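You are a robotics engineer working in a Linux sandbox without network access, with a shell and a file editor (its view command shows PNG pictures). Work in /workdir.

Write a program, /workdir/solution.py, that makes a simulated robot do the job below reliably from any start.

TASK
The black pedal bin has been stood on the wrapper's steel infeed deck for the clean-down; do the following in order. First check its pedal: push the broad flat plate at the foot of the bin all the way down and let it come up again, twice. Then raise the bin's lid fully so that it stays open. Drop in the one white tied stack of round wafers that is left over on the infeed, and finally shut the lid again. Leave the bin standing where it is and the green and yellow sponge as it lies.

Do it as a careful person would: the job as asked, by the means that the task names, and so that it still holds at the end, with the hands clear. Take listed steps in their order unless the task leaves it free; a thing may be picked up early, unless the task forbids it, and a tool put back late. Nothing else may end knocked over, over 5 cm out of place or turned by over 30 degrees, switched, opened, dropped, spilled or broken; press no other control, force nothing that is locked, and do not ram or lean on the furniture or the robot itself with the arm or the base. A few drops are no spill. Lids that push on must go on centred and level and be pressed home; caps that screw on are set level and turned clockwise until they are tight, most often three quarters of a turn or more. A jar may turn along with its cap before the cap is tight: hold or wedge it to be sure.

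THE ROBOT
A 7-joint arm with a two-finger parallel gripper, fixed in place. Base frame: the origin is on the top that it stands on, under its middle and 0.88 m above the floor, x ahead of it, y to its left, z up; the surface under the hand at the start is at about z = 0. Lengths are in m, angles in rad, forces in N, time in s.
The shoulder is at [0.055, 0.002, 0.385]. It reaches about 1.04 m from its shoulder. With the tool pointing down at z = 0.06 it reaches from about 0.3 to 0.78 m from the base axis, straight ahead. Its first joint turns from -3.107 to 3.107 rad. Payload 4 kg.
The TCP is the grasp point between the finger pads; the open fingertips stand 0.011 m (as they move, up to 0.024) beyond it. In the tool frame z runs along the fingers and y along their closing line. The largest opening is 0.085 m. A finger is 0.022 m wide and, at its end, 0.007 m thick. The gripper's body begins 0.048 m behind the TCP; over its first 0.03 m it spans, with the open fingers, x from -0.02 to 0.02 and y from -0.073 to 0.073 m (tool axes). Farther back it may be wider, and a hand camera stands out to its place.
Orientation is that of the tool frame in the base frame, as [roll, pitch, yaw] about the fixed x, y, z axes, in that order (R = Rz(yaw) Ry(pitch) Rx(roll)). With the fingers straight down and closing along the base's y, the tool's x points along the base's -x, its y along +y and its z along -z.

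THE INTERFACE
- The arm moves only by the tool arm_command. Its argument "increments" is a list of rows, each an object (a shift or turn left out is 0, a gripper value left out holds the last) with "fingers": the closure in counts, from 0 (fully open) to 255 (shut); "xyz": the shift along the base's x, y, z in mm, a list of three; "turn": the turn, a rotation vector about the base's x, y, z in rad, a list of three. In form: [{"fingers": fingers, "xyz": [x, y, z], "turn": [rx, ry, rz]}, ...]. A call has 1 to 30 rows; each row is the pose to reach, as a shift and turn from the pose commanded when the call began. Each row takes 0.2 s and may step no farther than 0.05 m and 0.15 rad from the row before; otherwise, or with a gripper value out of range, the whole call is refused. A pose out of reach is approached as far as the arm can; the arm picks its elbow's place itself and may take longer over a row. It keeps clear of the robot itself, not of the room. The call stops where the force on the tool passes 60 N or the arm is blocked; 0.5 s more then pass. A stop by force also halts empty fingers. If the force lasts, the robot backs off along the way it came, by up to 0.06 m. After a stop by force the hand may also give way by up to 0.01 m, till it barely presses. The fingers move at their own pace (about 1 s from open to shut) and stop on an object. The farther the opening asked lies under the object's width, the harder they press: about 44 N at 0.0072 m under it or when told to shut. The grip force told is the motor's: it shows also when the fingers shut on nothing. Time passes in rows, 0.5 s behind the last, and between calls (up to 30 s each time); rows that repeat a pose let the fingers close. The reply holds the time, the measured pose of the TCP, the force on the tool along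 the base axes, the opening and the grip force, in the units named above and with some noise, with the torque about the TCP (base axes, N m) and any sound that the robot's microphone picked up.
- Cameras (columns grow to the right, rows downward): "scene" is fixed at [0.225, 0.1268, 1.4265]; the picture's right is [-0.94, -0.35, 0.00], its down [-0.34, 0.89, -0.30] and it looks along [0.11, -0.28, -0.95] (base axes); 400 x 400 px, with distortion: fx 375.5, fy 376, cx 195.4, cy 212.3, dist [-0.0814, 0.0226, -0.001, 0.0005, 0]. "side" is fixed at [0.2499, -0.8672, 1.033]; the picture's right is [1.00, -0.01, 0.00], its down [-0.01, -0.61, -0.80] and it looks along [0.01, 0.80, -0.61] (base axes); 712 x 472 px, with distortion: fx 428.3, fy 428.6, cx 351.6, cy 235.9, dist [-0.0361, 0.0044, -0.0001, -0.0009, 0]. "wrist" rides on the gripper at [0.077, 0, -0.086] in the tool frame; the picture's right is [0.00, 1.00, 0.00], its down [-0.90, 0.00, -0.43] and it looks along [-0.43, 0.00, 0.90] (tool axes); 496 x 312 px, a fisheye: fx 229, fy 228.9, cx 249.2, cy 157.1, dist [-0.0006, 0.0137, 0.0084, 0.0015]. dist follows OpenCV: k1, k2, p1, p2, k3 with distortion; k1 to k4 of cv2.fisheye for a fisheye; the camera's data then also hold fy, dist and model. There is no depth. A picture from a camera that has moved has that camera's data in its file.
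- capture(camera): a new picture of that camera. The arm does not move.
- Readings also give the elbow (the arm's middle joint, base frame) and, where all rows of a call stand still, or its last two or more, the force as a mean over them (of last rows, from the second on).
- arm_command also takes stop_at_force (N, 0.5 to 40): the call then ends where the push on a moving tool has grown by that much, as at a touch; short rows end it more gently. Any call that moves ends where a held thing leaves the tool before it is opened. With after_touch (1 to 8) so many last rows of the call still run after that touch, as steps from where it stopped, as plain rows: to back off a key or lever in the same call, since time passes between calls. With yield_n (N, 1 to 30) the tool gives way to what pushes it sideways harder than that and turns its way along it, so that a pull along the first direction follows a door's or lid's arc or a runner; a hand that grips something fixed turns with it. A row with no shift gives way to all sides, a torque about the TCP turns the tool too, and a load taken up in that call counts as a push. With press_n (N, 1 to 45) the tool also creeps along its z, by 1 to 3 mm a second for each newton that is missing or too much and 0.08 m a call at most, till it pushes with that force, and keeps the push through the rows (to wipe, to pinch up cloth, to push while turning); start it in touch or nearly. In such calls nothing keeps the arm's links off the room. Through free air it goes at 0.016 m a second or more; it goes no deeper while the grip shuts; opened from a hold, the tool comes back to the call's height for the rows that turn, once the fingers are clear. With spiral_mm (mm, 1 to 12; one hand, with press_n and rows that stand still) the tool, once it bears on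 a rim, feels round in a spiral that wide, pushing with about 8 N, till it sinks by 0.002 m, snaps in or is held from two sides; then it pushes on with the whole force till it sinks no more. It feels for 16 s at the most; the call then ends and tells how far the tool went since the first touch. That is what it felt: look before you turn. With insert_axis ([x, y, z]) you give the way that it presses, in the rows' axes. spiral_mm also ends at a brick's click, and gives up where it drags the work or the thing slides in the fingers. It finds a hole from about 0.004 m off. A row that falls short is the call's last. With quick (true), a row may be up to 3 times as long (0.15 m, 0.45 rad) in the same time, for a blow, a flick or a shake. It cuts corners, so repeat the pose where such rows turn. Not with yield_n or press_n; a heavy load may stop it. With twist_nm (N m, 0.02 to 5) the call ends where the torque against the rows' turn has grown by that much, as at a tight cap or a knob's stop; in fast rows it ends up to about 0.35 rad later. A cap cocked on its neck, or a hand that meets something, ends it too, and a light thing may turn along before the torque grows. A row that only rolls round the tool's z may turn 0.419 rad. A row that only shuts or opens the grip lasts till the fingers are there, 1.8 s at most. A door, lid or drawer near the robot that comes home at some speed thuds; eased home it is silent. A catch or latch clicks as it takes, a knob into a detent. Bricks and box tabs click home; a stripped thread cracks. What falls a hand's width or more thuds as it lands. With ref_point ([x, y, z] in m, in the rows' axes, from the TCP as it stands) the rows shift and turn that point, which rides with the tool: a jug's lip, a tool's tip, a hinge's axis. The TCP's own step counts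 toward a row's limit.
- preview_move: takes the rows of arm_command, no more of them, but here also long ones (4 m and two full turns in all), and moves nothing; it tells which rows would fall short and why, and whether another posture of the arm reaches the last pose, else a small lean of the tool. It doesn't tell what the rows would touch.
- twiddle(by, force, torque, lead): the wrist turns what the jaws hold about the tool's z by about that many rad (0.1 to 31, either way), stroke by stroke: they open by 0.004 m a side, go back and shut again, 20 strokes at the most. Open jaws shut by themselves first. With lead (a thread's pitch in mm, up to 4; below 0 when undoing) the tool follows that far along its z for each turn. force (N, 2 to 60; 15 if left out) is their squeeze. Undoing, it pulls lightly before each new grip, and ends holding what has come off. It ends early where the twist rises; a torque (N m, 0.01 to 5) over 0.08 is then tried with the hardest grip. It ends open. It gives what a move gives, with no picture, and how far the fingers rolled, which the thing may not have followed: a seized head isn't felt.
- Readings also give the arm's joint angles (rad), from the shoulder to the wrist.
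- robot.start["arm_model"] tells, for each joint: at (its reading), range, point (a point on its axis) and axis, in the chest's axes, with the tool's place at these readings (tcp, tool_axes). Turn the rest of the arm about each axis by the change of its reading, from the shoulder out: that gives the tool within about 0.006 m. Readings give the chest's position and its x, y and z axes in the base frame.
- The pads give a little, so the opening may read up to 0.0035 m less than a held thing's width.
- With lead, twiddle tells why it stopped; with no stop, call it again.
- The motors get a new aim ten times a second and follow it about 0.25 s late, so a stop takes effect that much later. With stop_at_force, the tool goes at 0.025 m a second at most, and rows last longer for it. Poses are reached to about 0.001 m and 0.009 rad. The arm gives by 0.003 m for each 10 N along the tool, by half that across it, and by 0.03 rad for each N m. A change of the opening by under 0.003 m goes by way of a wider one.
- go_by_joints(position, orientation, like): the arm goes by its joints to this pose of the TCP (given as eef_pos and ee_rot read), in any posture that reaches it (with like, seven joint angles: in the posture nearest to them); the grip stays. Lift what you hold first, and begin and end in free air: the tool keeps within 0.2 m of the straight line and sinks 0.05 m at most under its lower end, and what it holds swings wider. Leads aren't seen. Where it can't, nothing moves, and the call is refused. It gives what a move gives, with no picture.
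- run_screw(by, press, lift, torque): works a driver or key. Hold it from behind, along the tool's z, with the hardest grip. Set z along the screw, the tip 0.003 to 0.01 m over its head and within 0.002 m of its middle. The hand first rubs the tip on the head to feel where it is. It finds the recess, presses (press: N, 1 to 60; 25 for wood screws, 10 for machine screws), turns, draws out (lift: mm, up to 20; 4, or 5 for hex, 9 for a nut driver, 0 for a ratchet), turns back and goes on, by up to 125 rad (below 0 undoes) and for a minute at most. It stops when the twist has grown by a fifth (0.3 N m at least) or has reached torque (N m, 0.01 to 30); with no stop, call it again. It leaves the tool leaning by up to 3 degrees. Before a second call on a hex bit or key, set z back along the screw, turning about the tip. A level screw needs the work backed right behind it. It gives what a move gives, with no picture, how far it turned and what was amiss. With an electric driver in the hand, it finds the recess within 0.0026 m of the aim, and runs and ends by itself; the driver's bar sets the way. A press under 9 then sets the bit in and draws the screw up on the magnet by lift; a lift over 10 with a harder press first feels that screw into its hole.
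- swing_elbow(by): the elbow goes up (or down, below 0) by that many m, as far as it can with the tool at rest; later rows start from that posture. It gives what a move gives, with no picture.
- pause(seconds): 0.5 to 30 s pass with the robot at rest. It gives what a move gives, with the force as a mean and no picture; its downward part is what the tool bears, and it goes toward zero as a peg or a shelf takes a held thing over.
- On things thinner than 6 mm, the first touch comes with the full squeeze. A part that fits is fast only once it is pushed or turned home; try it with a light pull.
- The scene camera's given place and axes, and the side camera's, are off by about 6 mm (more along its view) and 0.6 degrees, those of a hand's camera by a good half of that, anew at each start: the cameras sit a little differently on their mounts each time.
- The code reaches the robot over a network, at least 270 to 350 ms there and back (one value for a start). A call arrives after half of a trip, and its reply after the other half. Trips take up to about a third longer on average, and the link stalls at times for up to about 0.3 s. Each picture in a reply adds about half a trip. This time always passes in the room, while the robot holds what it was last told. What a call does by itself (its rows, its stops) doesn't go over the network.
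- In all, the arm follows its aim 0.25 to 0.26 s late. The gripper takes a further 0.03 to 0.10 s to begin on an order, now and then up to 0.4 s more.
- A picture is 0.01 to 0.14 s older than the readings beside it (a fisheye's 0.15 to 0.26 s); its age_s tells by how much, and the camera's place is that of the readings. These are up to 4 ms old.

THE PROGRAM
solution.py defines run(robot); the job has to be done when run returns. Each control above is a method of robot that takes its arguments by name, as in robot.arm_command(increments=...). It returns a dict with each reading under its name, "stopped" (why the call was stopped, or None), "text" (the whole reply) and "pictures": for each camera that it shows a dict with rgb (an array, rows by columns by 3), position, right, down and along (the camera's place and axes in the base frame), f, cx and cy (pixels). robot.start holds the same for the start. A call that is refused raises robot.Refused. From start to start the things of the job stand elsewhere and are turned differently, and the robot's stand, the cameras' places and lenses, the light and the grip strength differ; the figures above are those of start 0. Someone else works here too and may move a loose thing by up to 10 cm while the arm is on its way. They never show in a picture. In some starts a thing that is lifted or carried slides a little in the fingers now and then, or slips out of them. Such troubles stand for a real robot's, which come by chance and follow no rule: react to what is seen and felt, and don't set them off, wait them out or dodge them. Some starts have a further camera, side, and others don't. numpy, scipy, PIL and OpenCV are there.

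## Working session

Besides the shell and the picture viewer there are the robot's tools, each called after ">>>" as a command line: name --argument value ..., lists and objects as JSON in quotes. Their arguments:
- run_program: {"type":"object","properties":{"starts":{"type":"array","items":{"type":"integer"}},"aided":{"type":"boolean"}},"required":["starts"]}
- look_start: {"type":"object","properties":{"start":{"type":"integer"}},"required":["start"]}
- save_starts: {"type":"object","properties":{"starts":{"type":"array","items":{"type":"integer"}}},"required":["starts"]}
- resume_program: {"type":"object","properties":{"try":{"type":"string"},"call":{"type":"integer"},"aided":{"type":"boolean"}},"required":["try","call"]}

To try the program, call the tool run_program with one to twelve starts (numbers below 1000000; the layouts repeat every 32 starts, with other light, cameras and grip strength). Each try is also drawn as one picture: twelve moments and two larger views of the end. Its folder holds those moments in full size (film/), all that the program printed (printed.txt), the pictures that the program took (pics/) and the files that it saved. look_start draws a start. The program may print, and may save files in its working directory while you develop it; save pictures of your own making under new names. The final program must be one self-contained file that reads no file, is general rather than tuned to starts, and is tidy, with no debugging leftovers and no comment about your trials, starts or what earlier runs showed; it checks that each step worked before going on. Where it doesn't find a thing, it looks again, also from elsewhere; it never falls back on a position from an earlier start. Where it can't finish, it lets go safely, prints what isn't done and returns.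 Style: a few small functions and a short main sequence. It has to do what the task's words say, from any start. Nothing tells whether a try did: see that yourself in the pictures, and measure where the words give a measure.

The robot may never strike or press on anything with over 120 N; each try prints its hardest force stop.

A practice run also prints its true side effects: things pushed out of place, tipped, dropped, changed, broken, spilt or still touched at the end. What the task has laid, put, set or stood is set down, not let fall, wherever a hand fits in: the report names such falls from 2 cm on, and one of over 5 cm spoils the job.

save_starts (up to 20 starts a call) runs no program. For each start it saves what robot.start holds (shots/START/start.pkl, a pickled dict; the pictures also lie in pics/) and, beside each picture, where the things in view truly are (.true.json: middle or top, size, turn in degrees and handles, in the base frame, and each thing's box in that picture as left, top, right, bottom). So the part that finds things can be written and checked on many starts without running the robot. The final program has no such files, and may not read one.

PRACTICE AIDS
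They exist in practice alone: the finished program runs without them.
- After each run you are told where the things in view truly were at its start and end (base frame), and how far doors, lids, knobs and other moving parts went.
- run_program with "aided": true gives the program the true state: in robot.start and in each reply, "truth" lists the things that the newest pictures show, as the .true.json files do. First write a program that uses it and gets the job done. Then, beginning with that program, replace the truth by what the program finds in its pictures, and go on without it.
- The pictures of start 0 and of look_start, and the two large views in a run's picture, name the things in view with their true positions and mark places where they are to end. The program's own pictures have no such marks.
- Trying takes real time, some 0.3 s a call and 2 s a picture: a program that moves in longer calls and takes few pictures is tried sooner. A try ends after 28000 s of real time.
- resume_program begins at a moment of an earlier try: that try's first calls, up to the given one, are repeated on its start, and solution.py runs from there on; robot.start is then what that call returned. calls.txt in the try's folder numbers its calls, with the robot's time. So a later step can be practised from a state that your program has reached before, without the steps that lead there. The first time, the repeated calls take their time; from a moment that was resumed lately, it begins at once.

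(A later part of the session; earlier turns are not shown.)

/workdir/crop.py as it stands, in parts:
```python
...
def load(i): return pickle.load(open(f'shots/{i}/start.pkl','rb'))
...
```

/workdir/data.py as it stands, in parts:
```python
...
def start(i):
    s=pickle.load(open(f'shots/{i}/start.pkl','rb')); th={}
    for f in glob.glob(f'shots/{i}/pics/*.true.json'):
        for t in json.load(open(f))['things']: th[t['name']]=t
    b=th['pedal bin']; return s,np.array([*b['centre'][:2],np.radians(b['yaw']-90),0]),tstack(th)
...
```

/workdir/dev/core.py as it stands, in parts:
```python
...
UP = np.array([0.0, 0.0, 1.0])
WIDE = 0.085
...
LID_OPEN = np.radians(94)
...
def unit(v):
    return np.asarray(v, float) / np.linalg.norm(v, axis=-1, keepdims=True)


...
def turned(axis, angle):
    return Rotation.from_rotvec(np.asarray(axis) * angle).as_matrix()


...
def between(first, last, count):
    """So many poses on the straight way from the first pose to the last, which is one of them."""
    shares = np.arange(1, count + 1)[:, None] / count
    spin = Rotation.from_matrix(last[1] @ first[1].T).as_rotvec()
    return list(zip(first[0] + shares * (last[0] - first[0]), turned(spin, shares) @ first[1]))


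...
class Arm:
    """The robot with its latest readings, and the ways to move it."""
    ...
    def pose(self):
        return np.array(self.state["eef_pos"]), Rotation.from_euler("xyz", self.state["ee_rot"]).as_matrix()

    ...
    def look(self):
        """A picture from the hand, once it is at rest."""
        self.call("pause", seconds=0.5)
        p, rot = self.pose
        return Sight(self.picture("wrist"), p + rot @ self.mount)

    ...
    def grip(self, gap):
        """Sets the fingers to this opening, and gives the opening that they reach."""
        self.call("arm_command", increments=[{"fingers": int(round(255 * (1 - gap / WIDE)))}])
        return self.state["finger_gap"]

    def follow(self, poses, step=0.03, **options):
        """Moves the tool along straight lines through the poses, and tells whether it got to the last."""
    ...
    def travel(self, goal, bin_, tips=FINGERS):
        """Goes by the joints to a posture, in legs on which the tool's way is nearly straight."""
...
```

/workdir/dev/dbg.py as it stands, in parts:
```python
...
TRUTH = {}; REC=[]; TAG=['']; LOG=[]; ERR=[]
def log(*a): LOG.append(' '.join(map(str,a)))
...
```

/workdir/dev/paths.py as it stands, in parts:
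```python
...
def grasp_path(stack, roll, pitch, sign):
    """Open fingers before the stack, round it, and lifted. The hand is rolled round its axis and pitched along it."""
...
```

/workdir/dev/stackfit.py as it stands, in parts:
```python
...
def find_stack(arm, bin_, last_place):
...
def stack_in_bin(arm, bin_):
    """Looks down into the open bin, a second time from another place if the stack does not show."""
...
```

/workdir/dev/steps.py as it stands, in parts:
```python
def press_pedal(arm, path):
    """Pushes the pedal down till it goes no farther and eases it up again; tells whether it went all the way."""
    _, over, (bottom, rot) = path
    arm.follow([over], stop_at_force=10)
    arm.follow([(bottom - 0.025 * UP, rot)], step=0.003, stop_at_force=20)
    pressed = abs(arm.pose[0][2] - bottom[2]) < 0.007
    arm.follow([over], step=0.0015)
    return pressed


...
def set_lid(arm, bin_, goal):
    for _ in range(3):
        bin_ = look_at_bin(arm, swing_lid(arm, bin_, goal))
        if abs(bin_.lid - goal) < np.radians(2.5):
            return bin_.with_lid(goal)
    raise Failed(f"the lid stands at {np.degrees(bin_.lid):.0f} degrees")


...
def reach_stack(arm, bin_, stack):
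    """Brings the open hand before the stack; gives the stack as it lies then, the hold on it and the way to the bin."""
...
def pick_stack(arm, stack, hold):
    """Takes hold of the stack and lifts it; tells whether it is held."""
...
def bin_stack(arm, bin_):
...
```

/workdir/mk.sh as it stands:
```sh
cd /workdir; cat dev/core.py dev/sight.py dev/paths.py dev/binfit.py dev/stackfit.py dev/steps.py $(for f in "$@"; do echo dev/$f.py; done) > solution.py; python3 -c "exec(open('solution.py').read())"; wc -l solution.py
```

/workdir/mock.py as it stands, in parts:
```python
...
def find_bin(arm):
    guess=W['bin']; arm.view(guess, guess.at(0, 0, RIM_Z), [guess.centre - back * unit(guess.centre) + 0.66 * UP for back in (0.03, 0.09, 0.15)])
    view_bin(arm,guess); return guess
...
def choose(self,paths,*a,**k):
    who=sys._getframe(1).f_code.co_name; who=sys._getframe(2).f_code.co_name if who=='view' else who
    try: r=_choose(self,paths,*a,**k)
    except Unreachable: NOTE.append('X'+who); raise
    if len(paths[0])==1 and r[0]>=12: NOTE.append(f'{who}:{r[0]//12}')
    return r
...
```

```bash
cd /workdir && cat dev/dbg.py; cat rv.py; cat m.sh; ls; ls runs/011_start39; cat runs/011_start39/log.txt | head -100
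```

```text
import copy, pickle
TRUTH = {}; REC=[]; TAG=['']; LOG=[]; ERR=[]
def log(*a): LOG.append(' '.join(map(str,a)))
def _note(rep):
    for t in rep.get('truth') or []: TRUTH[t['name']] = t
def true_bin():
    u = np.array(TRUTH['pedal']['centre']) - TRUTH['pedal']['pivot']
    return Bin(*TRUTH['pedal bin']['centre'][:2], np.arctan2(u[1], u[0]), np.radians(TRUTH['pedal bin lid']['now']))
def true_stack():
    st=TRUTH['long tied wafer stack']; return np.array(st['centre']),heading(np.radians(st['yaw']))
_call = Arm.call
def call(self, control, **a):
    try: s = _call(self, control, **a)
    except self.robot.Refused as e: log('REFUSED',control,e); raise
    r = self.state
    log(control[:6], 't', r['t'], 'p', r['eef_pos'], 'F', r['ft_force'], r.get('torque') if 'press_n' in a else '', 'gap', r['finger_gap'], r['grasp_force'], 'q', np.round(r['joint angles'], 2).tolist(), (s or '')[:45], r.get('heard') or '', r.get('fell short') or '')
    return s
def pic(self, camera):
    rep = self.robot.capture(camera=camera); _note(rep)
    log('  pic', len(REC), camera, {n[-5:]: (t.get('now') if 'now' in t else t['centre']) for n, t in TRUTH.items() if 'lid' in n or 'stack' in n})
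    REC.append(dict(tag=TAG[0],cam=camera,pic=rep['pictures'][camera],truth=copy.deepcopy(TRUTH),gap=self.state['finger_gap'],pose=self.pose,mount=self.mount))
    return rep['pictures'][camera]
Arm.call, Arm.picture = call, pic
def _show(name,r):
    if isinstance(r,Bin):
        out=[r.centre[:2].round(4),np.degrees([r.yaw,r.lid]).round(1)]
        if name=='see_bin' and 'pedal' in TRUTH:
            t=true_bin(); e=np.r_[1000*(r.centre-t.centre)@t.axes[:,:2],np.degrees([(r.yaw-t.yaw+np.pi)%(2*np.pi)-np.pi,r.lid-t.lid])].round(1); out+=['err',e]; ERR.append(('b',np.abs(e)))
        return out
    if name=='see_stack' and r:
        out=[r[0].round(4),r[1].round(2)]
        if 'long tied wafer stack' in TRUTH:
            c,a=true_stack(); e=np.r_[1000*(r[0]-c)@np.c_[a,np.cross(UP,a),UP],np.degrees(np.arccos(min(1,abs(a@r[1]))))].round(1); out+=['err',e]; ERR.append(('s',np.abs(e)))
        return out
    if name=='plan_fork': return np.degrees(r[0].slants),np.degrees(r[0].leans)
    if name=='plan_grasp': return np.degrees(r[0]).round()
    if name in('search','climb'): return r[0].round(3),round(r[1],2)
    return r if r is None or isinstance(r,(bool,np.bool_)) else ''
def _wrap(name):
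    f=globals()[name]
    def g(*a,**k):
        if name not in('search','climb'): TAG[0]=name; log('==',name)
        try: r=f(*a,**k)
        except Failed as e: log('FAILED',name,e); raise
        if name!='search': log('=>',name,_show(name,r))
        return r
    globals()[name]=g
for _n in 'find_bin find_front look_at_bin see_bin find_stack see_stack stack_in_bin press_pedal swing_lid plan_fork plan_grasp roll_clear pick_stack plan_carry carry_stack climb'.split(): _wrap(_n)
_run=run
def run(robot):
    _note(robot.start)
    try: _run(robot)
    finally:
        pickle.dump(REC,open('rec.pkl','wb')); open('log.txt','w').write('\n'.join(LOG))
        n=lambda s:sum(l=='== '+s for l in LOG)
        print('picks',n('pick_stack'),'rolls',n('roll_clear'),'swings',n('swing_lid'),'presses',n('press_pedal'),'see_bin',n('see_bin'),'see_stack',n('see_stack'),'lost',sum('held thing left' in l for l in LOG),'thuds',sum('thud' in l for l in LOG),'refused',sum('REFUSED' in l for l in LOG),
              *[np.max([e for k,e in ERR if k==w],0) for w in 'bs' if any(k==w for k,e in ERR)])
import sys,pickle,cv2,numpy as np
# rv.py run scale cols idx...   (or list)
R=pickle.load(open(f'runs/{sys.argv[1]}/rec.pkl','rb'))
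if len(sys.argv)==2: print([(i,r['tag'],r['cam']) for i,r in enumerate(R)]); sys.exit()
sc=float(sys.argv[2]); cols=int(sys.argv[3]); ims=[]
for i in map(int,sys.argv[4:]):
    im=R[i]['pic']['rgb'][...,::-1]; im=(255*(im/255.)**0.7).astype(np.uint8)
    im=cv2.resize(im,None,fx=sc,fy=sc,interpolation=cv2.INTER_CUBIC if sc>1 else cv2.INTER_AREA)
    cv2.putText(im,f"{i} {R[i]['tag']}",(5,15),0,0.5,(0,255,255),1); ims.append(im)
h=max(a.shape[0] for a in ims); w=max(a.shape[1] for a in ims)
out=np.zeros((h*((len(ims)+cols-1)//cols),w*cols,3),np.uint8)
for j,a in enumerate(ims): out[j//cols*h:j//cols*h+a.shape[0],j%cols*w:j%cols*w+a.shape[1]]=a
cv2.imwrite('pics/c.png',out)
export OMP_NUM_THREADS=1 OPENBLAS_NUM_THREADS=1; (python mock.py 0 2 $1 > /tmp/a.txt & python mock.py 1 2 $1 > /tmp/b.txt; wait); cat /tmp/a.txt /tmp/b.txt | sort -n
crop.py
data.py
dev
dev_aided
feat.pkl
k1.py
lib.py
m.sh
mk.sh
mock.py
mont.py
o2.txt
off.pkl
p1.py
p2.py
p3.py
p4.py
p5.py
pics
rect.py
runs
rv.py
shots
solution.py
start0
t1.py
t10.py
t11.py
t12.py
t13.py
t14.py
t15.py
t16.py
t17.py
t18.py
t19.py
t2.py
t20.py
t21.py
t3.py
t4.py
t5.py
t6.py
t7.py
t8.py
t9.py
tab.py
v1.py
v2.py
v3.py
vw.py
calls.txt
film
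film.png
log.txt
pics
printed.txt
rec.pkl
solution.py
=> climb (array([ 0.078,  0.002, -0.091]), np.float64(0.8))
== find_bin
go_by_ t 7.3 p [0.6452, 0.0691, 0.5465] F [1.2, -0.4, -0.1]  gap 0.0851 0.1 q [0.02, 0.42, -0.03, 0.95, -0.14, 1.41, 0.49]   
pause t 8.7 p [0.6453, 0.0691, 0.5464] F [0.4, -0.3, 0.1]  gap 0.0851 0.0 q [0.02, 0.42, -0.03, 0.95, -0.14, 1.41, 0.49]   
  pic 0 wrist {'n lid': -0.0, 'stack': [0.381, 0.584, 0.037]}
=> climb (array([0.715, 0.099, 0.   , 0.   ]), np.float64(0.76))
== find_front
=> climb (array([0.704, 0.096, 0.   , 0.   ]), np.float64(0.87))
=> climb (array([0.697, 0.097, 0.   , 0.   ]), np.float64(0.7))
=> climb (array([0.715, 0.099, 0.   , 0.   ]), np.float64(0.76))
go_by_ t 11.9 p [0.6567, -0.0362, 0.5026] F [0.6, -0.5, 0.0]  gap 0.0851 0.0 q [-0.16, 0.54, 0.03, 0.87, -0.23, 1.5, 0.42]   
go_by_ t 13.4 p [0.6934, -0.0114, 0.5091] F [0.7, 0.2, 1.2]  gap 0.0851 0.0 q [-0.17, 0.64, 0.06, 0.71, -0.4, 1.57, 0.33]   
go_by_ t 15.1 p [0.7001, -0.0217, 0.4629] F [-0.2, 0.1, 0.8]  gap 0.0851 0.1 q [-0.29, 0.81, 0.01, 0.6, -0.56, 1.7, 0.18]   
pause t 16.5 p [0.7, -0.0215, 0.4628] F [-0.7, 0.4, -0.1]  gap 0.0851 0.0 q [-0.29, 0.81, 0.01, 0.6, -0.56, 1.69, 0.18]   
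  pic 1 wrist {'n lid': -0.0, 'stack': [0.381, 0.584, 0.037]}
== see_bin
=> climb (array([ 0.708,  0.125, -1.565,  1.627]), np.float64(0.19))
=> climb (array([ 0.714,  0.098, -1.273,  0.   ]), np.float64(0.56))
=> see_bin [array([0.7136, 0.0978]), array([-72.9,   0. ]), 'err', array([0.7, 1.5, 0.7, 0. ])]
=> find_front [array([0.7136, 0.0978]), array([-72.9,   0. ])]
=> find_bin [array([0.7136, 0.0978]), array([-72.9,   0. ])]
arm_co t 20.3 p [0.6996, -0.0227, 0.4625] F [0.4, 0.3, 0.1]  gap 0.0002 14.5 q [-0.29, 0.8, 0.01, 0.61, -0.56, 1.69, 0.17]   
go_by_ t 22.2 p [0.6943, -0.0641, 0.6097] F [0.9, -0.9, -0.3]  gap 0.0002 14.8 q [-0.35, 0.6, 0.03, 0.56, -0.58, 1.63, 0.06]   
go_by_ t 24.8 p [0.6982, -0.3118, 0.2285] F [0.4, 0.0, -0.5]  gap 0.0002 14.0 q [-0.58, 1.01, 0.04, 0.86, -0.42, 1.15, -0.16]   
go_by_ t 26.9 p [0.7618, -0.0899, 0.1607] F [0.2, 0.1, 0.4]  gap 0.0002 14.0 q [-0.37, 1.11, -0.03, 0.94, -0.6, 1.04, -0.54]   
== press_pedal
arm_co t 31.0 p [0.7521, -0.0641, 0.0824] F [0.6, 0.2, -0.3]  gap 0.0002 14.3 q [-0.34, 1.2, -0.04, 1.03, -0.66, 0.9, -0.45]   
arm_co t 36.0 p [0.7555, -0.0654, 0.0389] F [-0.5, 0.7, 2.2]  gap 0.0002 14.0 q [-0.36, 1.28, -0.07, 1.01, -0.68, 0.84, -0.39] stopped in row 21: the force on the tool chan click 
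arm_co t 42.8 p [0.7522, -0.065, 0.0805] F [0.6, -0.2, 0.0]  gap 0.0002 14.5 q [-0.34, 1.2, -0.04, 1.03, -0.66, 0.89, -0.45]  thud 
=> press_pedal True
== press_pedal
arm_co t 43.8 p [0.7532, -0.0649, 0.0823] F [0.0, -0.6, -0.3]  gap 0.0002 14.2 q [-0.34, 1.2, -0.04, 1.03, -0.66, 0.89, -0.45]   
arm_co t 48.8 p [0.7548, -0.0646, 0.039] F [-1.4, 0.2, 2.0]  gap 0.0002 13.9 q [-0.34, 1.28, -0.05, 1.0, -0.66, 0.85, -0.42] stopped in row 21: the force on the tool chan click 
arm_co t 55.5 p [0.7523, -0.0655, 0.0813] F [0.8, 0.1, 0.5]  gap 0.0002 14.4 q [-0.34, 1.2, -0.04, 1.04, -0.65, 0.89, -0.44]  thud 
=> press_pedal True
arm_co t 56.9 p [0.7613, -0.0904, 0.1597] F [0.1, 0.8, -0.8]  gap 0.0002 14.3 q [-0.36, 1.12, -0.01, 0.94, -0.62, 1.05, -0.54]   
arm_co t 59.1 p [0.7617, -0.0906, 0.1598] F [0.0, -0.1, 0.0]  gap 0.0849 0.1 q [-0.36, 1.12, -0.01, 0.94, -0.62, 1.05, -0.53]   
== look_at_bin
go_by_ t 62.5 p [0.7423, -0.3109, 0.5052] F [-0.3, 0.5, 1.3]  gap 0.0849 0.1 q [-0.53, 0.8, 0.08, 0.48, -0.36, 1.38, -0.15]   
go_by_ t 64.5 p [0.7222, -0.0142, 0.5684] F [0.2, -0.4, -0.3]  gap 0.0849 0.1 q [-0.25, 0.69, 0.09, 0.54, -0.63, 1.62, 0.18]   
go_by_ t 65.9 p [0.7032, -0.0215, 0.4628] F [-0.7, -1.2, -0.1]  gap 0.0849 0.0 q [-0.29, 0.84, -0.01, 0.53, -0.54, 1.74, 0.14]   
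pause t 67.2 p [0.7034, -0.0216, 0.4624] F [0.6, 0.5, -0.7]  gap 0.0849 0.1 q [-0.28, 0.84, -0.0, 0.53, -0.54, 1.74, 0.14]   
  pic 2 wrist {'n lid': -0.0, 'stack': [0.381, 0.584, 0.037]}
== see_bin
=> climb (array([ 0.709,  0.126, -1.271,  1.574]), np.float64(0.18))
=> climb (array([ 0.713,  0.098, -1.277,  0.   ]), np.float64(0.56))
=> see_bin [array([0.7134, 0.0978]), array([-73.2,   0. ]), 'err', array([0.6, 1.3, 0.2, 0. ])]
=> look_at_bin [array([0.7134, 0.0978]), array([-73.2,   0. ])]
== swing_lid
== plan_fork
=> plan_fork (array([-35., -40.]), array([0., 0.]))
arm_co t 71.7 p [0.7032, -0.0227, 0.4632] F [-0.2, 0.7, -0.3]  gap 0.0344 0.1 q [-0.29, 0.84, -0.01, 0.52, -0.54, 1.74, 0.14]   
go_by_ t 74.2 p [0.7457, -0.0905, 0.5476] F [-0.4, 0.2, 0.3]  gap 0.0344 0.1 q [-0.45, 0.88, 0.02, 0.33, -0.8, 1.7, 0.14]   
go_by_ t 76.3 p [0.7873, -0.1397, 0.4221] F [-0.3, 0.2, -0.5]  gap 0.0344 0.1 q [-0.64, 1.2, -0.35, 0.4, -0.85, 1.56, 0.53]   
go_by_ t 78.0 p [0.7278, -0.1037, 0.3679] F [0.0, 0.6, -0.3]  gap 0.0344 0.1 q [-0.74, 1.36, -0.49, 0.64, -1.02, 1.68, 0.36]   
arm_co t 79.0 p [0.7283, -0.1047, 0.357] F [0.4, -0.4, -0.4]  gap 0.0344 0.1 q [-0.74, 1.4, -0.5, 0.64, -1.03, 1.68, 0.36]   
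arm_co t 81.8 p [0.744, -0.0554, 0.3562] F [-0.2, 1.8, -0.5]  gap 0.0344 0.1 q [-0.69, 1.36, -0.51, 0.74, -1.04, 1.58, 0.42]   
arm_co t 88.6 p [0.6519, 0.2387, 0.6293] F [-0.1, -0.9, 0.3]  gap 0.0344 0.1 q [0.38, 0.34, -0.1, 0.97, 0.18, 1.15, -0.17]   
arm_co t 94.7 p [0.6485, 0.2504, 0.628] F [0.1, -1.1, -0.3]  gap 0.0348 1.2 q [0.45, 0.35, -0.08, 0.95, 0.26, 1.18, -0.21] stopped in row 27: the force on the tool chan  
arm_co t 96.6 p [0.6487, 0.2505, 0.6277] F [1.4, -1.6, 0.2]  gap 0.0348 0.9 q [0.45, 0.35, -0.08, 0.95, 0.26, 1.18, -0.21] stopped in row 6: the force on the tool chang  
arm_co t 98.8 p [0.622, 0.2232, 0.6679] F [0.0, -0.1, -1.2]  gap 0.0343 0.1 q [0.35, 0.28, -0.11, 0.92, 0.14, 1.26, -0.14]   
arm_co t 100.5 p [0.6224, 0.2231, 0.6674] F [-1.2, -0.6, -0.6]  gap 0.0849 0.0 q [0.35, 0.28, -0.11, 0.92, 0.14, 1.26, -0.14]   
=> swing_lid [array([0.7134, 0.0978]), array([-73.2,  94. ])]
== look_at_bin
go_by_ t 102.9 p [0.576, 0.1853, 0.7245] F [-0.5, 0.0, 1.3]  gap 0.0849 0.0 q [0.19, 0.14, -0.07, 0.95, -0.16, 1.3, -0.41]   
go_by_ t 104.8 p [0.5867, 0.1693, 0.7071] F [-0.4, 0.4, -0.1]  gap 0.0849 0.2 q [0.08, 0.18, -0.03, 0.97, -0.39, 1.33, -0.57]   
go_by_ t 107.4 p [0.6114, 0.0515, 0.5915] F [-0.5, 0.2, 0.2]  gap 0.0849 0.1 q [-0.24, 0.33, 0.05, 1.12, -0.72, 1.45, -1.14]   
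pause t 108.8 p [0.6114, 0.0514, 0.5913] F [0.2, -0.3, -0.9]  gap 0.0849 0.0 q [-0.24, 0.33, 0.05, 1.12, -0.72, 1.45, -1.14]   
  pic 3 wrist {'n lid': 94.0, 'stack': [0.381, 0.584, 0.037]}
== see_bin
=> climb (array([ 0.712,  0.095, -1.282,  1.652]), np.float64(0.57))
=> see_bin [array([0.712, 0.095]), array([-73.5,  94.7]), 'err', array([ 2.8, -0.8, -0.1,  0.7])]
=> look_at_bin [array([0.712, 0.095]), array([-73.5,  94.7])]
== find_stack
go_by_ t 115.5 p [0.7772, 0.1139, 0.6892] F [-0.5, -0.8, 0.5]  gap 0.0849 0.0 q [-0.14, 0.36, -0.28, 1.09, -0.3, 0.61, -0.76]   
go_by_ t 118.3 p [0.599, 0.3948, 0.8275] F [1.0, 0.0, 0.1]  gap 0.0849 0.1 q [0.49, 0.12, -0.17, 1.31, 0.09, 0.21, -0.33]   
go_by_ t 120.9 p [0.3244, 0.527, 0.2222] F [-0.7, 0.2, 0.7]  gap 0.0849 0.1 q [1.11, 0.62, -0.02, 1.73, 0.12, 0.4, -0.17]   
pause t 122.2 p [0.3249, 0.5271, 0.2227] F [0.0, 0.2, -0.3]  gap 0.0849 0.0 q [1.11, 0.62, -0.02, 1.72, 0.12, 0.4, -0.17]   
  pic 4 wrist {'n lid': 94.0, 'stack': [0.381, 0.584, 0.037], ' rail': 0.0}
== see_stack
=> climb (array([0.383, 0.585, 0.037, 1.05 , 0.   ]), np.float64(1.76))
=> see_stack [array([0.3825, 0.5852, 0.037 ]), array([0.5 , 0.87, 0.  ]), 'err', array([-1.8,  0.7,  0. ,  1.2])]
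=> find_stack 
== plan_grasp
=> plan_grasp [ 0.  0. 57.]
go_by_ t 127.0 p [0.383, 0.5855, 0.1272] F [-0.8, 0.8, 0.1]  gap 0.0849 0.1 q [1.07, 1.13, 0.0, 0.85, -0.0, 1.16, -0.01]   
== plan_carry
=> plan_carry 
pause t 128.9 p [0.3828, 0.5853, 0.1271] F [-0.2, 0.9, -0.2]  gap 0.0849 0.1 q [1.07, 1.13, 0.0, 0.86, -0.0, 1.16, -0.01]   
  pic 5 wrist {'n lid': 94.0, 'stack': [0.381, 0.584, 0.037], ' rail': 0.0}
== see_stack
=> climb (array([0.382, 0.585, 0.037, 1.05 , 0.   ]), np.float64(1.32))
=> climb (array([0.383, 0.585, 0.037, 1.031, 0.   ]), np.float64(1.33))
=> see_stack [array([0.3825, 0.5852, 0.037 ]), array([0.51, 0.86, 0.  ]), 'err', array([-1.8,  0.7,  0. ,  0.1])]
== pick_stack
arm_co t 131.2 p [0.3825, 0.5853, 0.1272] F [0.6, 0.3, 1.2]  gap 0.0849 0.1 q [1.07, 1.13, 0.01, 0.86, -0.01, 1.15, -0.03]   
arm_co t 135.6 p [0.382, 0.5845, 0.0361] F [0.3, -0.5, 0.1]  gap 0.0849 0.0 q [1.07, 1.26, 0.0, 0.87, -0.0, 1.01, -0.03]   
arm_co t 137.6 p [0.3825, 0.5847, 0.0369] F [-0.1, -0.3, -0.5]  gap 0.074 20.2 q [1.07, 1.26, 0.0, 0.87, -0.0, 1.01, -0.03]   
arm_co t 140.2 p [0.382, 0.5849, 0.1365] F [0.1, 0.6, -0.5]  gap 0.074 20.4 q [1.06, 1.12, 0.0, 0.86, 0.0, 1.17, -0.04]   
=> pick_stack True
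```

View /workdir/start0/pics/000_side.png

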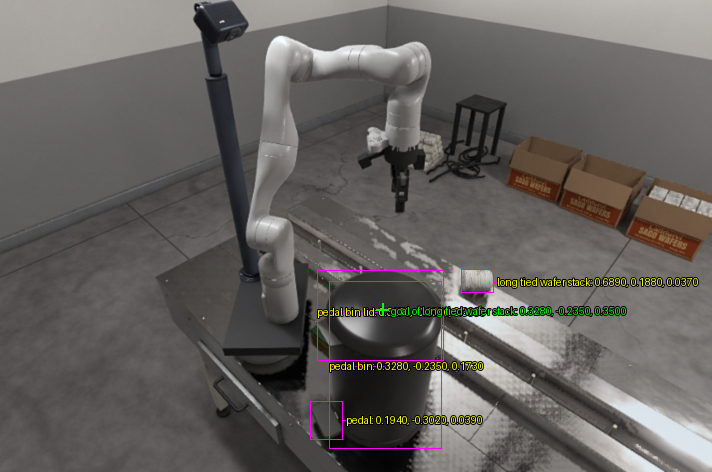

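```bash
cd /workdir && for r in runs/011_*; do echo $r; grep -A4 "== press_pedal" $r/log.txt | grep arm_co | cut -c1-75,140-260 ; done | head -80; cat runs/011_start39/printed.txt; sed -n 1,30p runs/011_start39/calls.txt | cut -c1-250
```

```text
runs/011_start32
arm_co t 38.0 p [0.1751, -0.3104, 0.0822] F [0.7, 0.2, 0.5]  gap 0.0001 20.
arm_co t 42.6 p [0.1736, -0.3114, 0.0405] F [-1.5, 0.1, 3.1]  gap 0.0001 16ow 19: the force on the tool chan click 
arm_co t 49.3 p [0.1764, -0.309, 0.0824] F [-0.3, 0.0, 0.0]  gap 0.0001 20.
arm_co t 50.4 p [0.1736, -0.3102, 0.0831] F [-0.5, 0.6, 0.4]  gap 0.0001 20
arm_co t 55.1 p [0.1736, -0.3104, 0.0407] F [-0.7, 0.4, 2.6]  gap 0.0001 15w 19: the force on the tool chan click 
arm_co t 61.8 p [0.1734, -0.3094, 0.0811] F [0.6, -0.5, 0.8]  gap 0.0001 21
runs/011_start33
arm_co t 26.5 p [0.6049, -0.0245, 0.0827] F [-0.7, 0.6, -0.6]  gap 0.0 27.4
arm_co t 31.3 p [0.604, -0.0255, 0.0406] F [-1.7, 0.4, 2.6]  gap 0.0 25.8 q0: the force on the tool chan click 
arm_co t 38.0 p [0.6038, -0.025, 0.0817] F [0.0, -0.4, -0.1]  gap 0.0 27.0 
arm_co t 39.1 p [0.6045, -0.0251, 0.0831] F [0.2, 0.0, -0.2]  gap 0.0 27.0 
arm_co t 44.0 p [0.6038, -0.0243, 0.0408] F [-2.3, -1.3, 3.1]  gap 0.0 26.3 20: the force on the tool chan click 
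arm_co t 51.1 p [0.6044, -0.025, 0.0806] F [-0.7, -0.4, -0.1]  gap 0.0 26.9
runs/011_start34
arm_co t 29.6 p [0.3942, 0.1601, 0.0814] F [0.2, 0.8, -0.3]  gap 0.0001 22.
arm_co t 34.2 p [0.3951, 0.1611, 0.0401] F [-1.6, 0.2, 3.3]  gap 0.0001 21.: the force on the tool chan click 
arm_co t 40.9 p [0.396, 0.1616, 0.0815] F [-0.1, -0.1, -0.3]  gap 0.0001 21
arm_co t 41.9 p [0.3948, 0.1606, 0.0823] F [-0.7, 0.5, -0.5]  gap 0.0001 22
arm_co t 46.5 p [0.3947, 0.1608, 0.0401] F [-1.3, 0.3, 2.8]  gap 0.0001 21.: the force on the tool chan click 
arm_co t 53.1 p [0.3946, 0.1608, 0.0815] F [0.3, 0.3, -1.3]  gap 0.0001 21.
runs/011_start35
arm_co t 34.9 p [0.1415, 0.4615, 0.0838] F [0.1, 0.3, -0.2]  gap 0.0 16.2 q
arm_co t 39.6 p [0.1437, 0.4633, 0.0406] F [-0.8, -1.1, 3.3]  gap 0.0 12.4  the force on the tool chan click 
arm_co t 46.3 p [0.1429, 0.4635, 0.081] F [0.2, 0.7, -0.1]  gap 0.0 15.8 q 
arm_co t 47.3 p [0.1434, 0.4615, 0.0833] F [0.3, -0.2, -0.3]  gap 0.0 16.0 
arm_co t 52.2 p [0.1431, 0.4627, 0.0407] F [0.2, -0.9, 4.2]  gap 0.0 12.2 qhe force on the tool chan click 
arm_co t 58.8 p [0.1424, 0.4628, 0.0821] F [0.4, 0.2, 0.1]  gap 0.0 15.7 q 
runs/011_start39
arm_co t 31.0 p [0.7521, -0.0641, 0.0824] F [0.6, 0.2, -0.3]  gap 0.0002 14
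arm_co t 36.0 p [0.7555, -0.0654, 0.0389] F [-0.5, 0.7, 2.2]  gap 0.0002 14ow 21: the force on the tool chan click 
arm_co t 42.8 p [0.7522, -0.065, 0.0805] F [0.6, -0.2, 0.0]  gap 0.0002 14.
arm_co t 43.8 p [0.7532, -0.0649, 0.0823] F [0.0, -0.6, -0.3]  gap 0.0002 1
arm_co t 48.8 p [0.7548, -0.0646, 0.039] F [-1.4, 0.2, 2.0]  gap 0.0002 13. 21: the force on the tool chan click 
arm_co t 55.5 p [0.7523, -0.0655, 0.0813] F [0.8, 0.1, 0.5]  gap 0.0002 14.
runs/011_start54
runs/011_start57
arm_co t 38.2 p [0.5449, -0.1187, 0.0832] F [1.1, 1.3, 0.2]  gap 0.0001 18.
arm_co t 43.0 p [0.5459, -0.1174, 0.0406] F [-1.4, 0.1, 2.7]  gap 0.0001 14ow 20: the force on the tool chan click 
arm_co t 49.7 p [0.5452, -0.1169, 0.0815] F [-0.2, 1.1, 0.2]  gap 0.0001 18
arm_co t 50.9 p [0.5461, -0.1173, 0.083] F [-0.6, 0.7, 0.9]  gap 0.0001 18.
arm_co t 55.8 p [0.5455, -0.1174, 0.0403] F [-1.2, -0.4, 2.2]  gap 0.0001 1row 20: the force on the tool chan click 
arm_co t 62.4 p [0.545, -0.1182, 0.0825] F [0.5, -0.5, 0.3]  gap 0.0001 18.
runs/011_start58
arm_co t 27.1 p [0.6517, -0.0491, 0.0808] F [0.5, -1.3, -0.7]  gap 0.0 18.9
arm_co t 31.8 p [0.6556, -0.0509, 0.0403] F [-0.5, 0.3, 2.6]  gap 0.0 15.1 : the force on the tool chan click 
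arm_co t 38.5 p [0.6546, -0.0487, 0.0824] F [-0.3, 0.3, 0.4]  gap 0.0 18.5 
arm_co t 39.5 p [0.6536, -0.0498, 0.0822] F [0.8, 0.5, -0.1]  gap 0.0 18.8 
arm_co t 44.3 p [0.6537, -0.0503, 0.0407] F [-1.3, -0.5, 2.7]  gap 0.0 14.8: the force on the tool chan click 
arm_co t 50.9 p [0.6551, -0.0499, 0.0824] F [0.0, 0.4, 0.8]  gap 0.0 18.8 q
picks 2 rolls 0 swings 2 presses 2 see_bin 5 see_stack 4 lost 1 thuds 4 refused 0 [2.8 1.5 0.7 0.7] [1.8 2.  1.  1.5]
1 7.3 s go_by_joints
2 8.7 s pause
3 9.0 s capture
4 11.9 s go_by_joints
5 13.4 s go_by_joints
6 15.1 s go_by_joints
7 16.5 s pause
8 16.8 s capture
9 20.3 s arm_command
10 22.2 s go_by_joints
11 24.8 s go_by_joints
12 26.9 s go_by_joints
13 31.0 s arm_command
14 36.0 s arm_command
15 42.8 s arm_command
16 43.8 s arm_command
17 48.8 s arm_command
18 55.5 s arm_command
19 56.9 s arm_command
20 59.1 s arm_command
21 62.5 s go_by_joints
22 64.5 s go_by_joints
23 65.9 s go_by_joints
24 67.2 s pause
25 67.5 s capture
26 71.7 s arm_command
27 74.2 s go_by_joints
28 76.3 s go_by_joints
29 78.0 s go_by_joints
30 79.0 s arm_command
```

```bash
cd /workdir && for r in runs/01[01]_*; do echo $r $(grep -n "thud" $r/log.txt | awk '{print $1,$3,$11,$12,$13}' | sed 's/arm_co//' | tr '\n' ';'); done; grep -n "thud" runs/011_*/log.txt | cut -c1-110 | head -40
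```

```text
runs/010_start21 28: 48.0 10.6] gap 0.0003;36: 64.1 -0.4] gap 0.0003;104: 169.2 -0.7] gap 0.0854;
runs/010_start22 50: 97.3 7.5] gap 0.0002;75: 146.3 6.4] gap 0.0001;
runs/010_start25 24: 40.3 7.6] gap 0.0;31: 55.5 8.9] gap 0.0;102: 161.1 0.4] gap 0.085;
runs/010_start26 24: 38.6 10.5] gap 0.0;31: 53.6 8.5] gap 0.0;102: 156.7 0.1] gap 0.085;
runs/010_start27 33: 59.5 7.5] gap 0.0001;116: 170.8 0.2] gap 0.0851;
runs/010_start28 26: 44.7 8.2] gap 0.0;33: 60.1 7.8] gap 0.0;106: 173.2 -0.1] gap 0.0853;
runs/010_start29 24: 40.8 9.2] gap 0.0;31: 56.5 8.1] gap 0.0;103: 165.8 0.1] gap 0.0853;
runs/010_start30 31: 56.7 -0.1] gap 0.0002;37: 70.6 7.7] gap 0.0002;111: 186.6 -0.1] gap 0.0849;
runs/010_start31 31: 55.9 7.0] gap 0.0004;102: 162.8 0.1] gap 0.0852;
runs/011_start32 31: 49.3 0.0] gap 0.0001;36: 61.8 0.8] gap 0.0001;133: 194.7 0.1] gap 0.0853;
runs/011_start33 27: 38.0 -0.1] gap 0.0;32: 51.1 -0.1] gap 0.0;104: 159.7 0.2] gap 0.0852;
runs/011_start34 27: 40.9 -0.3] gap 0.0001;32: 53.1 -1.3] gap 0.0001;104: 166.7 1.4] gap 0.085;
runs/011_start35 31: 46.3 -0.1] gap 0.0;36: 58.8 0.1] gap 0.0;108: 166.9 0.0] gap 0.0854;
runs/011_start39 29: 42.8 0.0] gap 0.0002;34: 55.5 0.5] gap 0.0002;103: 150.9 0.5] gap 0.0;135: 198.7 -1.3] gap 0.0853;
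runs/011_start54
runs/011_start57 31: 49.7 0.2] gap 0.0001;36: 62.4 0.3] gap 0.0001;107: 171.1 0.1] gap 0.0849;
runs/011_start58 27: 38.5 0.4] gap 0.0;32: 50.9 0.8] gap 0.0;103: 156.7 0.3] gap 0.0851;
runs/011_start32/log.txt:31:arm_co t 49.3 p [0.1764, -0.309, 0.0824] F [-0.3, 0.0, 0.0]  gap 0.0001 20.8 q [-1
runs/011_start32/log.txt:36:arm_co t 61.8 p [0.1734, -0.3094, 0.0811] F [0.6, -0.5, 0.8]  gap 0.0001 21.1 q [-
runs/011_start32/log.txt:133:arm_co t 194.7 p [0.3115, -0.2301, 0.3117] F [-0.4, -0.7, 0.1]  gap 0.0853 0.1 q 
runs/011_start33/log.txt:27:arm_co t 38.0 p [0.6038, -0.025, 0.0817] F [0.0, -0.4, -0.1]  gap 0.0 27.0 q [-0.3
runs/011_start33/log.txt:32:arm_co t 51.1 p [0.6044, -0.025, 0.0806] F [-0.7, -0.4, -0.1]  gap 0.0 26.9 q [-0.
runs/011_start33/log.txt:104:arm_co t 159.7 p [0.5939, 0.1373, 0.3101] F [0.5, 1.1, 0.2]  gap 0.0852 0.0 q [0.
runs/011_start34/log.txt:27:arm_co t 40.9 p [0.396, 0.1616, 0.0815] F [-0.1, -0.1, -0.3]  gap 0.0001 21.9 q [0
runs/011_start34/log.txt:32:arm_co t 53.1 p [0.3946, 0.1608, 0.0815] F [0.3, 0.3, -1.3]  gap 0.0001 21.2 q [0.
runs/011_start34/log.txt:104:arm_co t 166.7 p [0.5191, 0.0579, 0.3102] F [-0.6, -0.5, 1.4]  gap 0.085 0.0 q [0
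runs/011_start35/log.txt:31:arm_co t 46.3 p [0.1429, 0.4635, 0.081] F [0.2, 0.7, -0.1]  gap 0.0 15.8 q [1.49, 
runs/011_start35/log.txt:36:arm_co t 58.8 p [0.1424, 0.4628, 0.0821] F [0.4, 0.2, 0.1]  gap 0.0 15.7 q [1.49, 
runs/011_start35/log.txt:108:arm_co t 166.9 p [0.3036, 0.4703, 0.3114] F [0.0, 0.1, 0.0]  gap 0.0854 0.0 q [1.
runs/011_start39/log.txt:29:arm_co t 42.8 p [0.7522, -0.065, 0.0805] F [0.6, -0.2, 0.0]  gap 0.0002 14.5 q [-0
runs/011_start39/log.txt:34:arm_co t 55.5 p [0.7523, -0.0655, 0.0813] F [0.8, 0.1, 0.5]  gap 0.0002 14.4 q [-0
runs/011_start39/log.txt:103:arm_co t 150.9 p [0.4181, 0.1131, 0.4035] F [-0.2, 0.7, 0.5]  gap 0.0 16.1 q [0.2
runs/011_start39/log.txt:135:arm_co t 198.7 p [0.7052, 0.0796, 0.3099] F [-1.0, -0.4, -1.3]  gap 0.0853 0.0 q 
runs/011_start57/log.txt:31:arm_co t 49.7 p [0.5452, -0.1169, 0.0815] F [-0.2, 1.1, 0.2]  gap 0.0001 18.3 q [-
runs/011_start57/log.txt:36:arm_co t 62.4 p [0.545, -0.1182, 0.0825] F [0.5, -0.5, 0.3]  gap 0.0001 18.6 q [-0
runs/011_start57/log.txt:107:arm_co t 171.1 p [0.524, 0.0366, 0.3095] F [-0.6, 0.4, 0.1]  gap 0.0849 0.2 q [0.
runs/011_start58/log.txt:27:arm_co t 38.5 p [0.6546, -0.0487, 0.0824] F [-0.3, 0.3, 0.4]  gap 0.0 18.5 q [-0.2
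runs/011_start58/log.txt:32:arm_co t 50.9 p [0.6551, -0.0499, 0.0824] F [0.0, 0.4, 0.8]  gap 0.0 18.8 q [-0.29
runs/011_start58/log.txt:103:arm_co t 156.7 p [0.5909, 0.1132, 0.3099] F [-1.0, 0.0, 0.3]  gap 0.0851 0.0 q [0
```

```bash
cd /workdir && cat lib.py; python3 - <<'E'
import pickle,json
R=pickle.load(open('runs/011_start39/rec.pkl','rb'))
for k,v in R[-1]['truth'].items(): print(k,{a:b for a,b in v.items() if a not in('name',)})
E
python rv.py 011_start39; python rv.py 011_start39 1 3 4 5 6 7 8 9
```

```text
from data import *
import sys
np.set_printoptions(suppress=True,linewidth=200,precision=2)
for f in 'core sight paths binfit stackfit steps'.split(): exec(open(f'dev/{f}.py').read())
OFF=pickle.load(open('off.pkl','rb')); CAM=np.array([[0,1,0],[-0.903,0,-0.430],[-0.430,0,0.903]])
def sight(r,n):
    if r['cam']!='wrist': return Sight(r['pic'])
    if 'mount' in r: return Sight(r['pic'],r['pose'][0]+r['pose'][1]@r['mount'])
    c=r['pic']; return Sight(c,c['position']+CAM@OFF[int(n.split('start')[1])]@np.array([c['right'],c['down'],c['along']]))
wrap=lambda a,p=2*np.pi:(a+p/2)%p-p/2
pedal {'centre': [0.755, -0.046, 0.039], 'handles': [[0.755, -0.049, 0.044]], 'moves': 'turns', 'axis': [0.96, 0.28, 0.0], 'pivot': [0.685, 0.189, 0.036], 'now': -0.0, 'shut_open': [0.0, 6.0]}
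pedal bin lid {'centre': [0.712, 0.097, 0.363], 'handles': [[0.751, -0.033, 0.351]], 'moves': 'turns', 'axis': [-0.96, -0.28, 0.0], 'pivot': [0.677, 0.218, 0.349], 'now': -0.0, 'shut_open': [0.0, 94.0]}
long tied wafer stack {'centre': [0.715, 0.078, 0.062], 'size': [0.088, 0.074, 0.074], 'yaw': -135.0, 'tilt': 28, 'foot_top_z': [0.011, 0.112]}
pedal bin {'centre': [0.712, 0.098, 0.173], 'size': [0.25, 0.25, 0.345], 'yaw': 16.0, 'tilt': 0, 'foot_top_z': [0.0, 0.345]}
chain pusher {'centre': [0.715, 0.35, 0.002], 'moves': 'slides', 'axis': [0.0, 0.0, 1.0], 'now': -0.0, 'shut_open': [-0.104, 0.004]}
chain carrier {'centre': [0.188, 0.354, -0.086], 'moves': 'slides', 'axis': [1.0, 0.0, 0.0], 'now': 0.0, 'shut_open': [-0.578, 1.534]}
sliding guide rail {'centre': [0.537, 0.277, 0.023], 'handles': [[0.9, 0.277, 0.03]], 'moves': 'slides', 'axis': [0.0, -1.0, 0.0], 'now': 0.0, 'shut_open': [0.0, 0.03]}
sponge {'centre': [0.2, 0.07, 0.016], 'corners': [[0.245, 0.1, 0.003], [0.155, 0.1, 0.003], [0.155, 0.04, 0.003], [0.245, 0.04, 0.029]], 'top_z': 0.032}
wafer crumb {'centre': [0.4, 0.371, 0.001], 'size': [0.007, 0.004, 0.002], 'yaw': 25.0, 'tilt': 0, 'foot_top_z': [0.0, 0.002]}
[(0, 'find_bin', 'wrist'), (1, 'find_front', 'wrist'), (2, 'look_at_bin', 'wrist'), (3, 'look_at_bin', 'wrist'), (4, 'find_stack', 'wrist'), (5, 'plan_carry', 'wrist'), (6, 'find_stack', 'wrist'), (7, 'plan_carry', 'wrist'), (8, 'stack_in_bin', 'wrist'), (9, 'look_at_bin', 'wrist'), (10, 'look_at_bin', 'wrist')]
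```

View /workdir/pics/c.png

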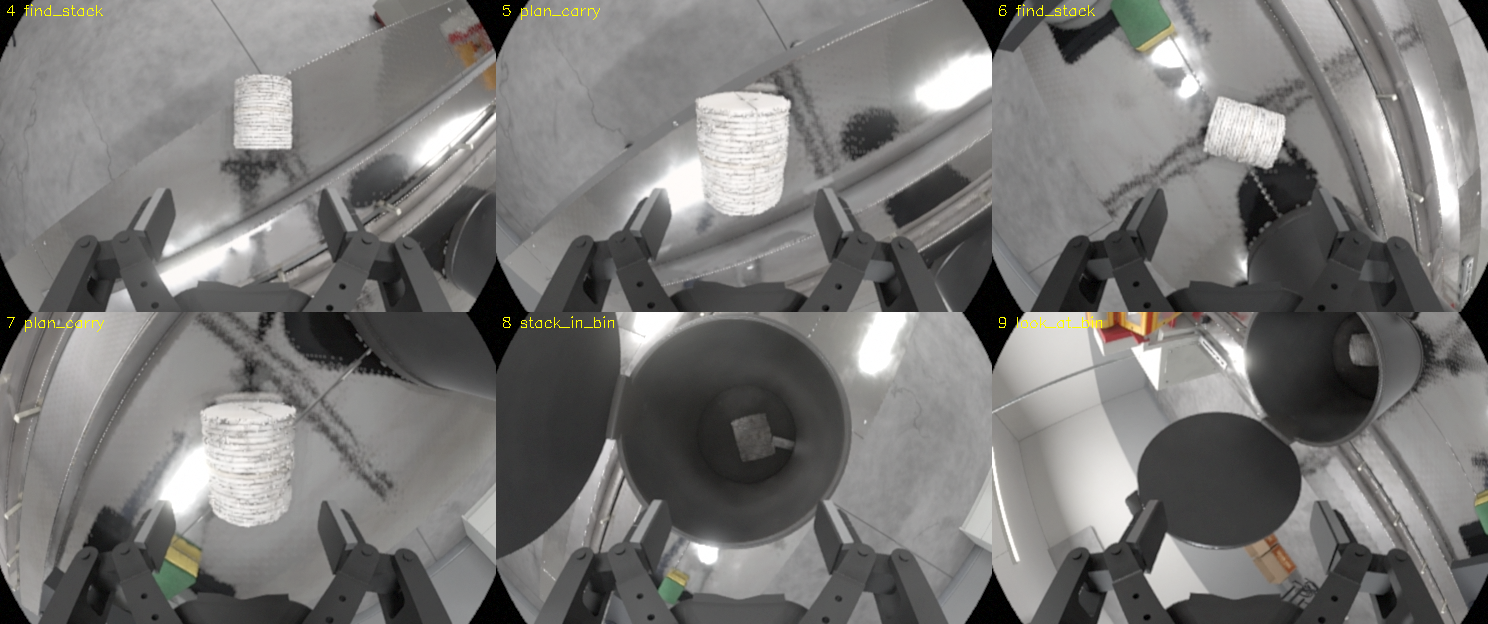

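```bash
cd /workdir && python3 - <<'E'
s=open('dev/steps.py').read()
s=s.replace("arm.follow([over], step=0.0015)","arm.follow([over], step=0.0006)")
open('dev/steps.py','w').write(s)
E
cat > dev/awk.py <<'E'


SCEN = 'stand'
def _awkward(robot):
    arm = Arm(robot)
    rng = np.random.default_rng(int(robot.start['pictures']['scene']['rgb'].sum()))
    bin_ = set_lid(arm, find_bin(arm), LID_OPEN)
    stack = find_stack(arm, bin_, None)
    log('empty bin seen as full:', stack_in_bin(arm, bin_))
    scen = SCEN if isinstance(SCEN,str) else SCEN[rng.integers(len(SCEN))]
    stack, hold, way = reach_stack(arm, bin_, stack)
    if scen == 'stand':
        paths=[]; holds=[(0,p,s) for p in np.radians([-45,45]) for s in (1,-1)]
        for h in holds:
            path = grasp_path(stack,*h); p,rot = path[1]
            spin = turned(unit(np.cross(UP,stack[1])),np.pi/2*np.sign(h[1]))
            if (spin@rot)[2,2]>0: spin=spin.T
            down = np.r_[stack[0][:2],0.045]+spin@(p-stack[0])
            paths.append(path+between(path[-1],(down+0.08*UP,spin@rot),4)+[(down,spin@rot),(down-0.1*(spin@rot)[:,2],spin@rot)])
        i,q = arm.choose(paths,bin_); arm.travel(q,bin_)
        arm.follow(paths[i][:2],step=0.01); arm.grip(0); arm.follow(paths[i][2:-2],step=0.01); arm.follow(paths[i][-2:-1],step=0.005,stop_at_force=5); arm.grip(WIDE); arm.follow(paths[i][-1:],step=0.01)
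    else:
        assert pick_stack(arm, stack, hold)
        p, rot = arm.pose; off = p - 0.1*UP - stack[0]
        lane = np.array(TRUTH['chain carrier']['centre'])*[1,1,0]; along = unit(TRUTH['chain carrier']['axis']); across = np.cross(UP,along)
        if across@lane<0: across=-across
        if scen == 'drop':
            k = rng.integers(2,15); arm.follow(way[:k],step=0.02); p,rot = arm.pose
            arm.follow([(p,turned(rot[:,1],rng.uniform(-0.4,0.4))@rot)]); arm.grip(WIDE)
        else:
            axis = along
            if scen == 'wall':
                out = unit((stack[0]-bin_.centre)*[1,1,0]-0.4*across); goal = bin_.centre+0.18*out+0.037*UP; axis = turned(UP,rng.uniform(-1.5,1.5))@out
            else:
                d = {'rail':-0.135,'lane':0.0,'far':0.135}[scen]
                goal = lane+along*((stack[0]-lane)@along)+d*across+0.037*UP
            a = np.arcsin(np.cross(stack[1],axis*np.sign(axis@stack[1]))[2]); spin = turned(UP,a)
            arm.follow([(goal+spin@off+0.1*UP,spin@rot)],step=0.02); arm.follow([(goal+spin@off,spin@rot)],step=0.005,stop_at_force=4)
            arm.grip(WIDE); arm.follow([(arm.pose[0]+0.12*UP,spin@rot)],step=0.015)
    arm.look(); st=TRUTH['long tied wafer stack']; print(scen, st['centre'], st['yaw'], st['tilt'])
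    try: bin_stack(arm, bin_); print('binned')
    except Failed as e: print('FAILED',e)
_run = _awkward
E
sh mk.sh dbg awk
```

```text
961 solution.py
```

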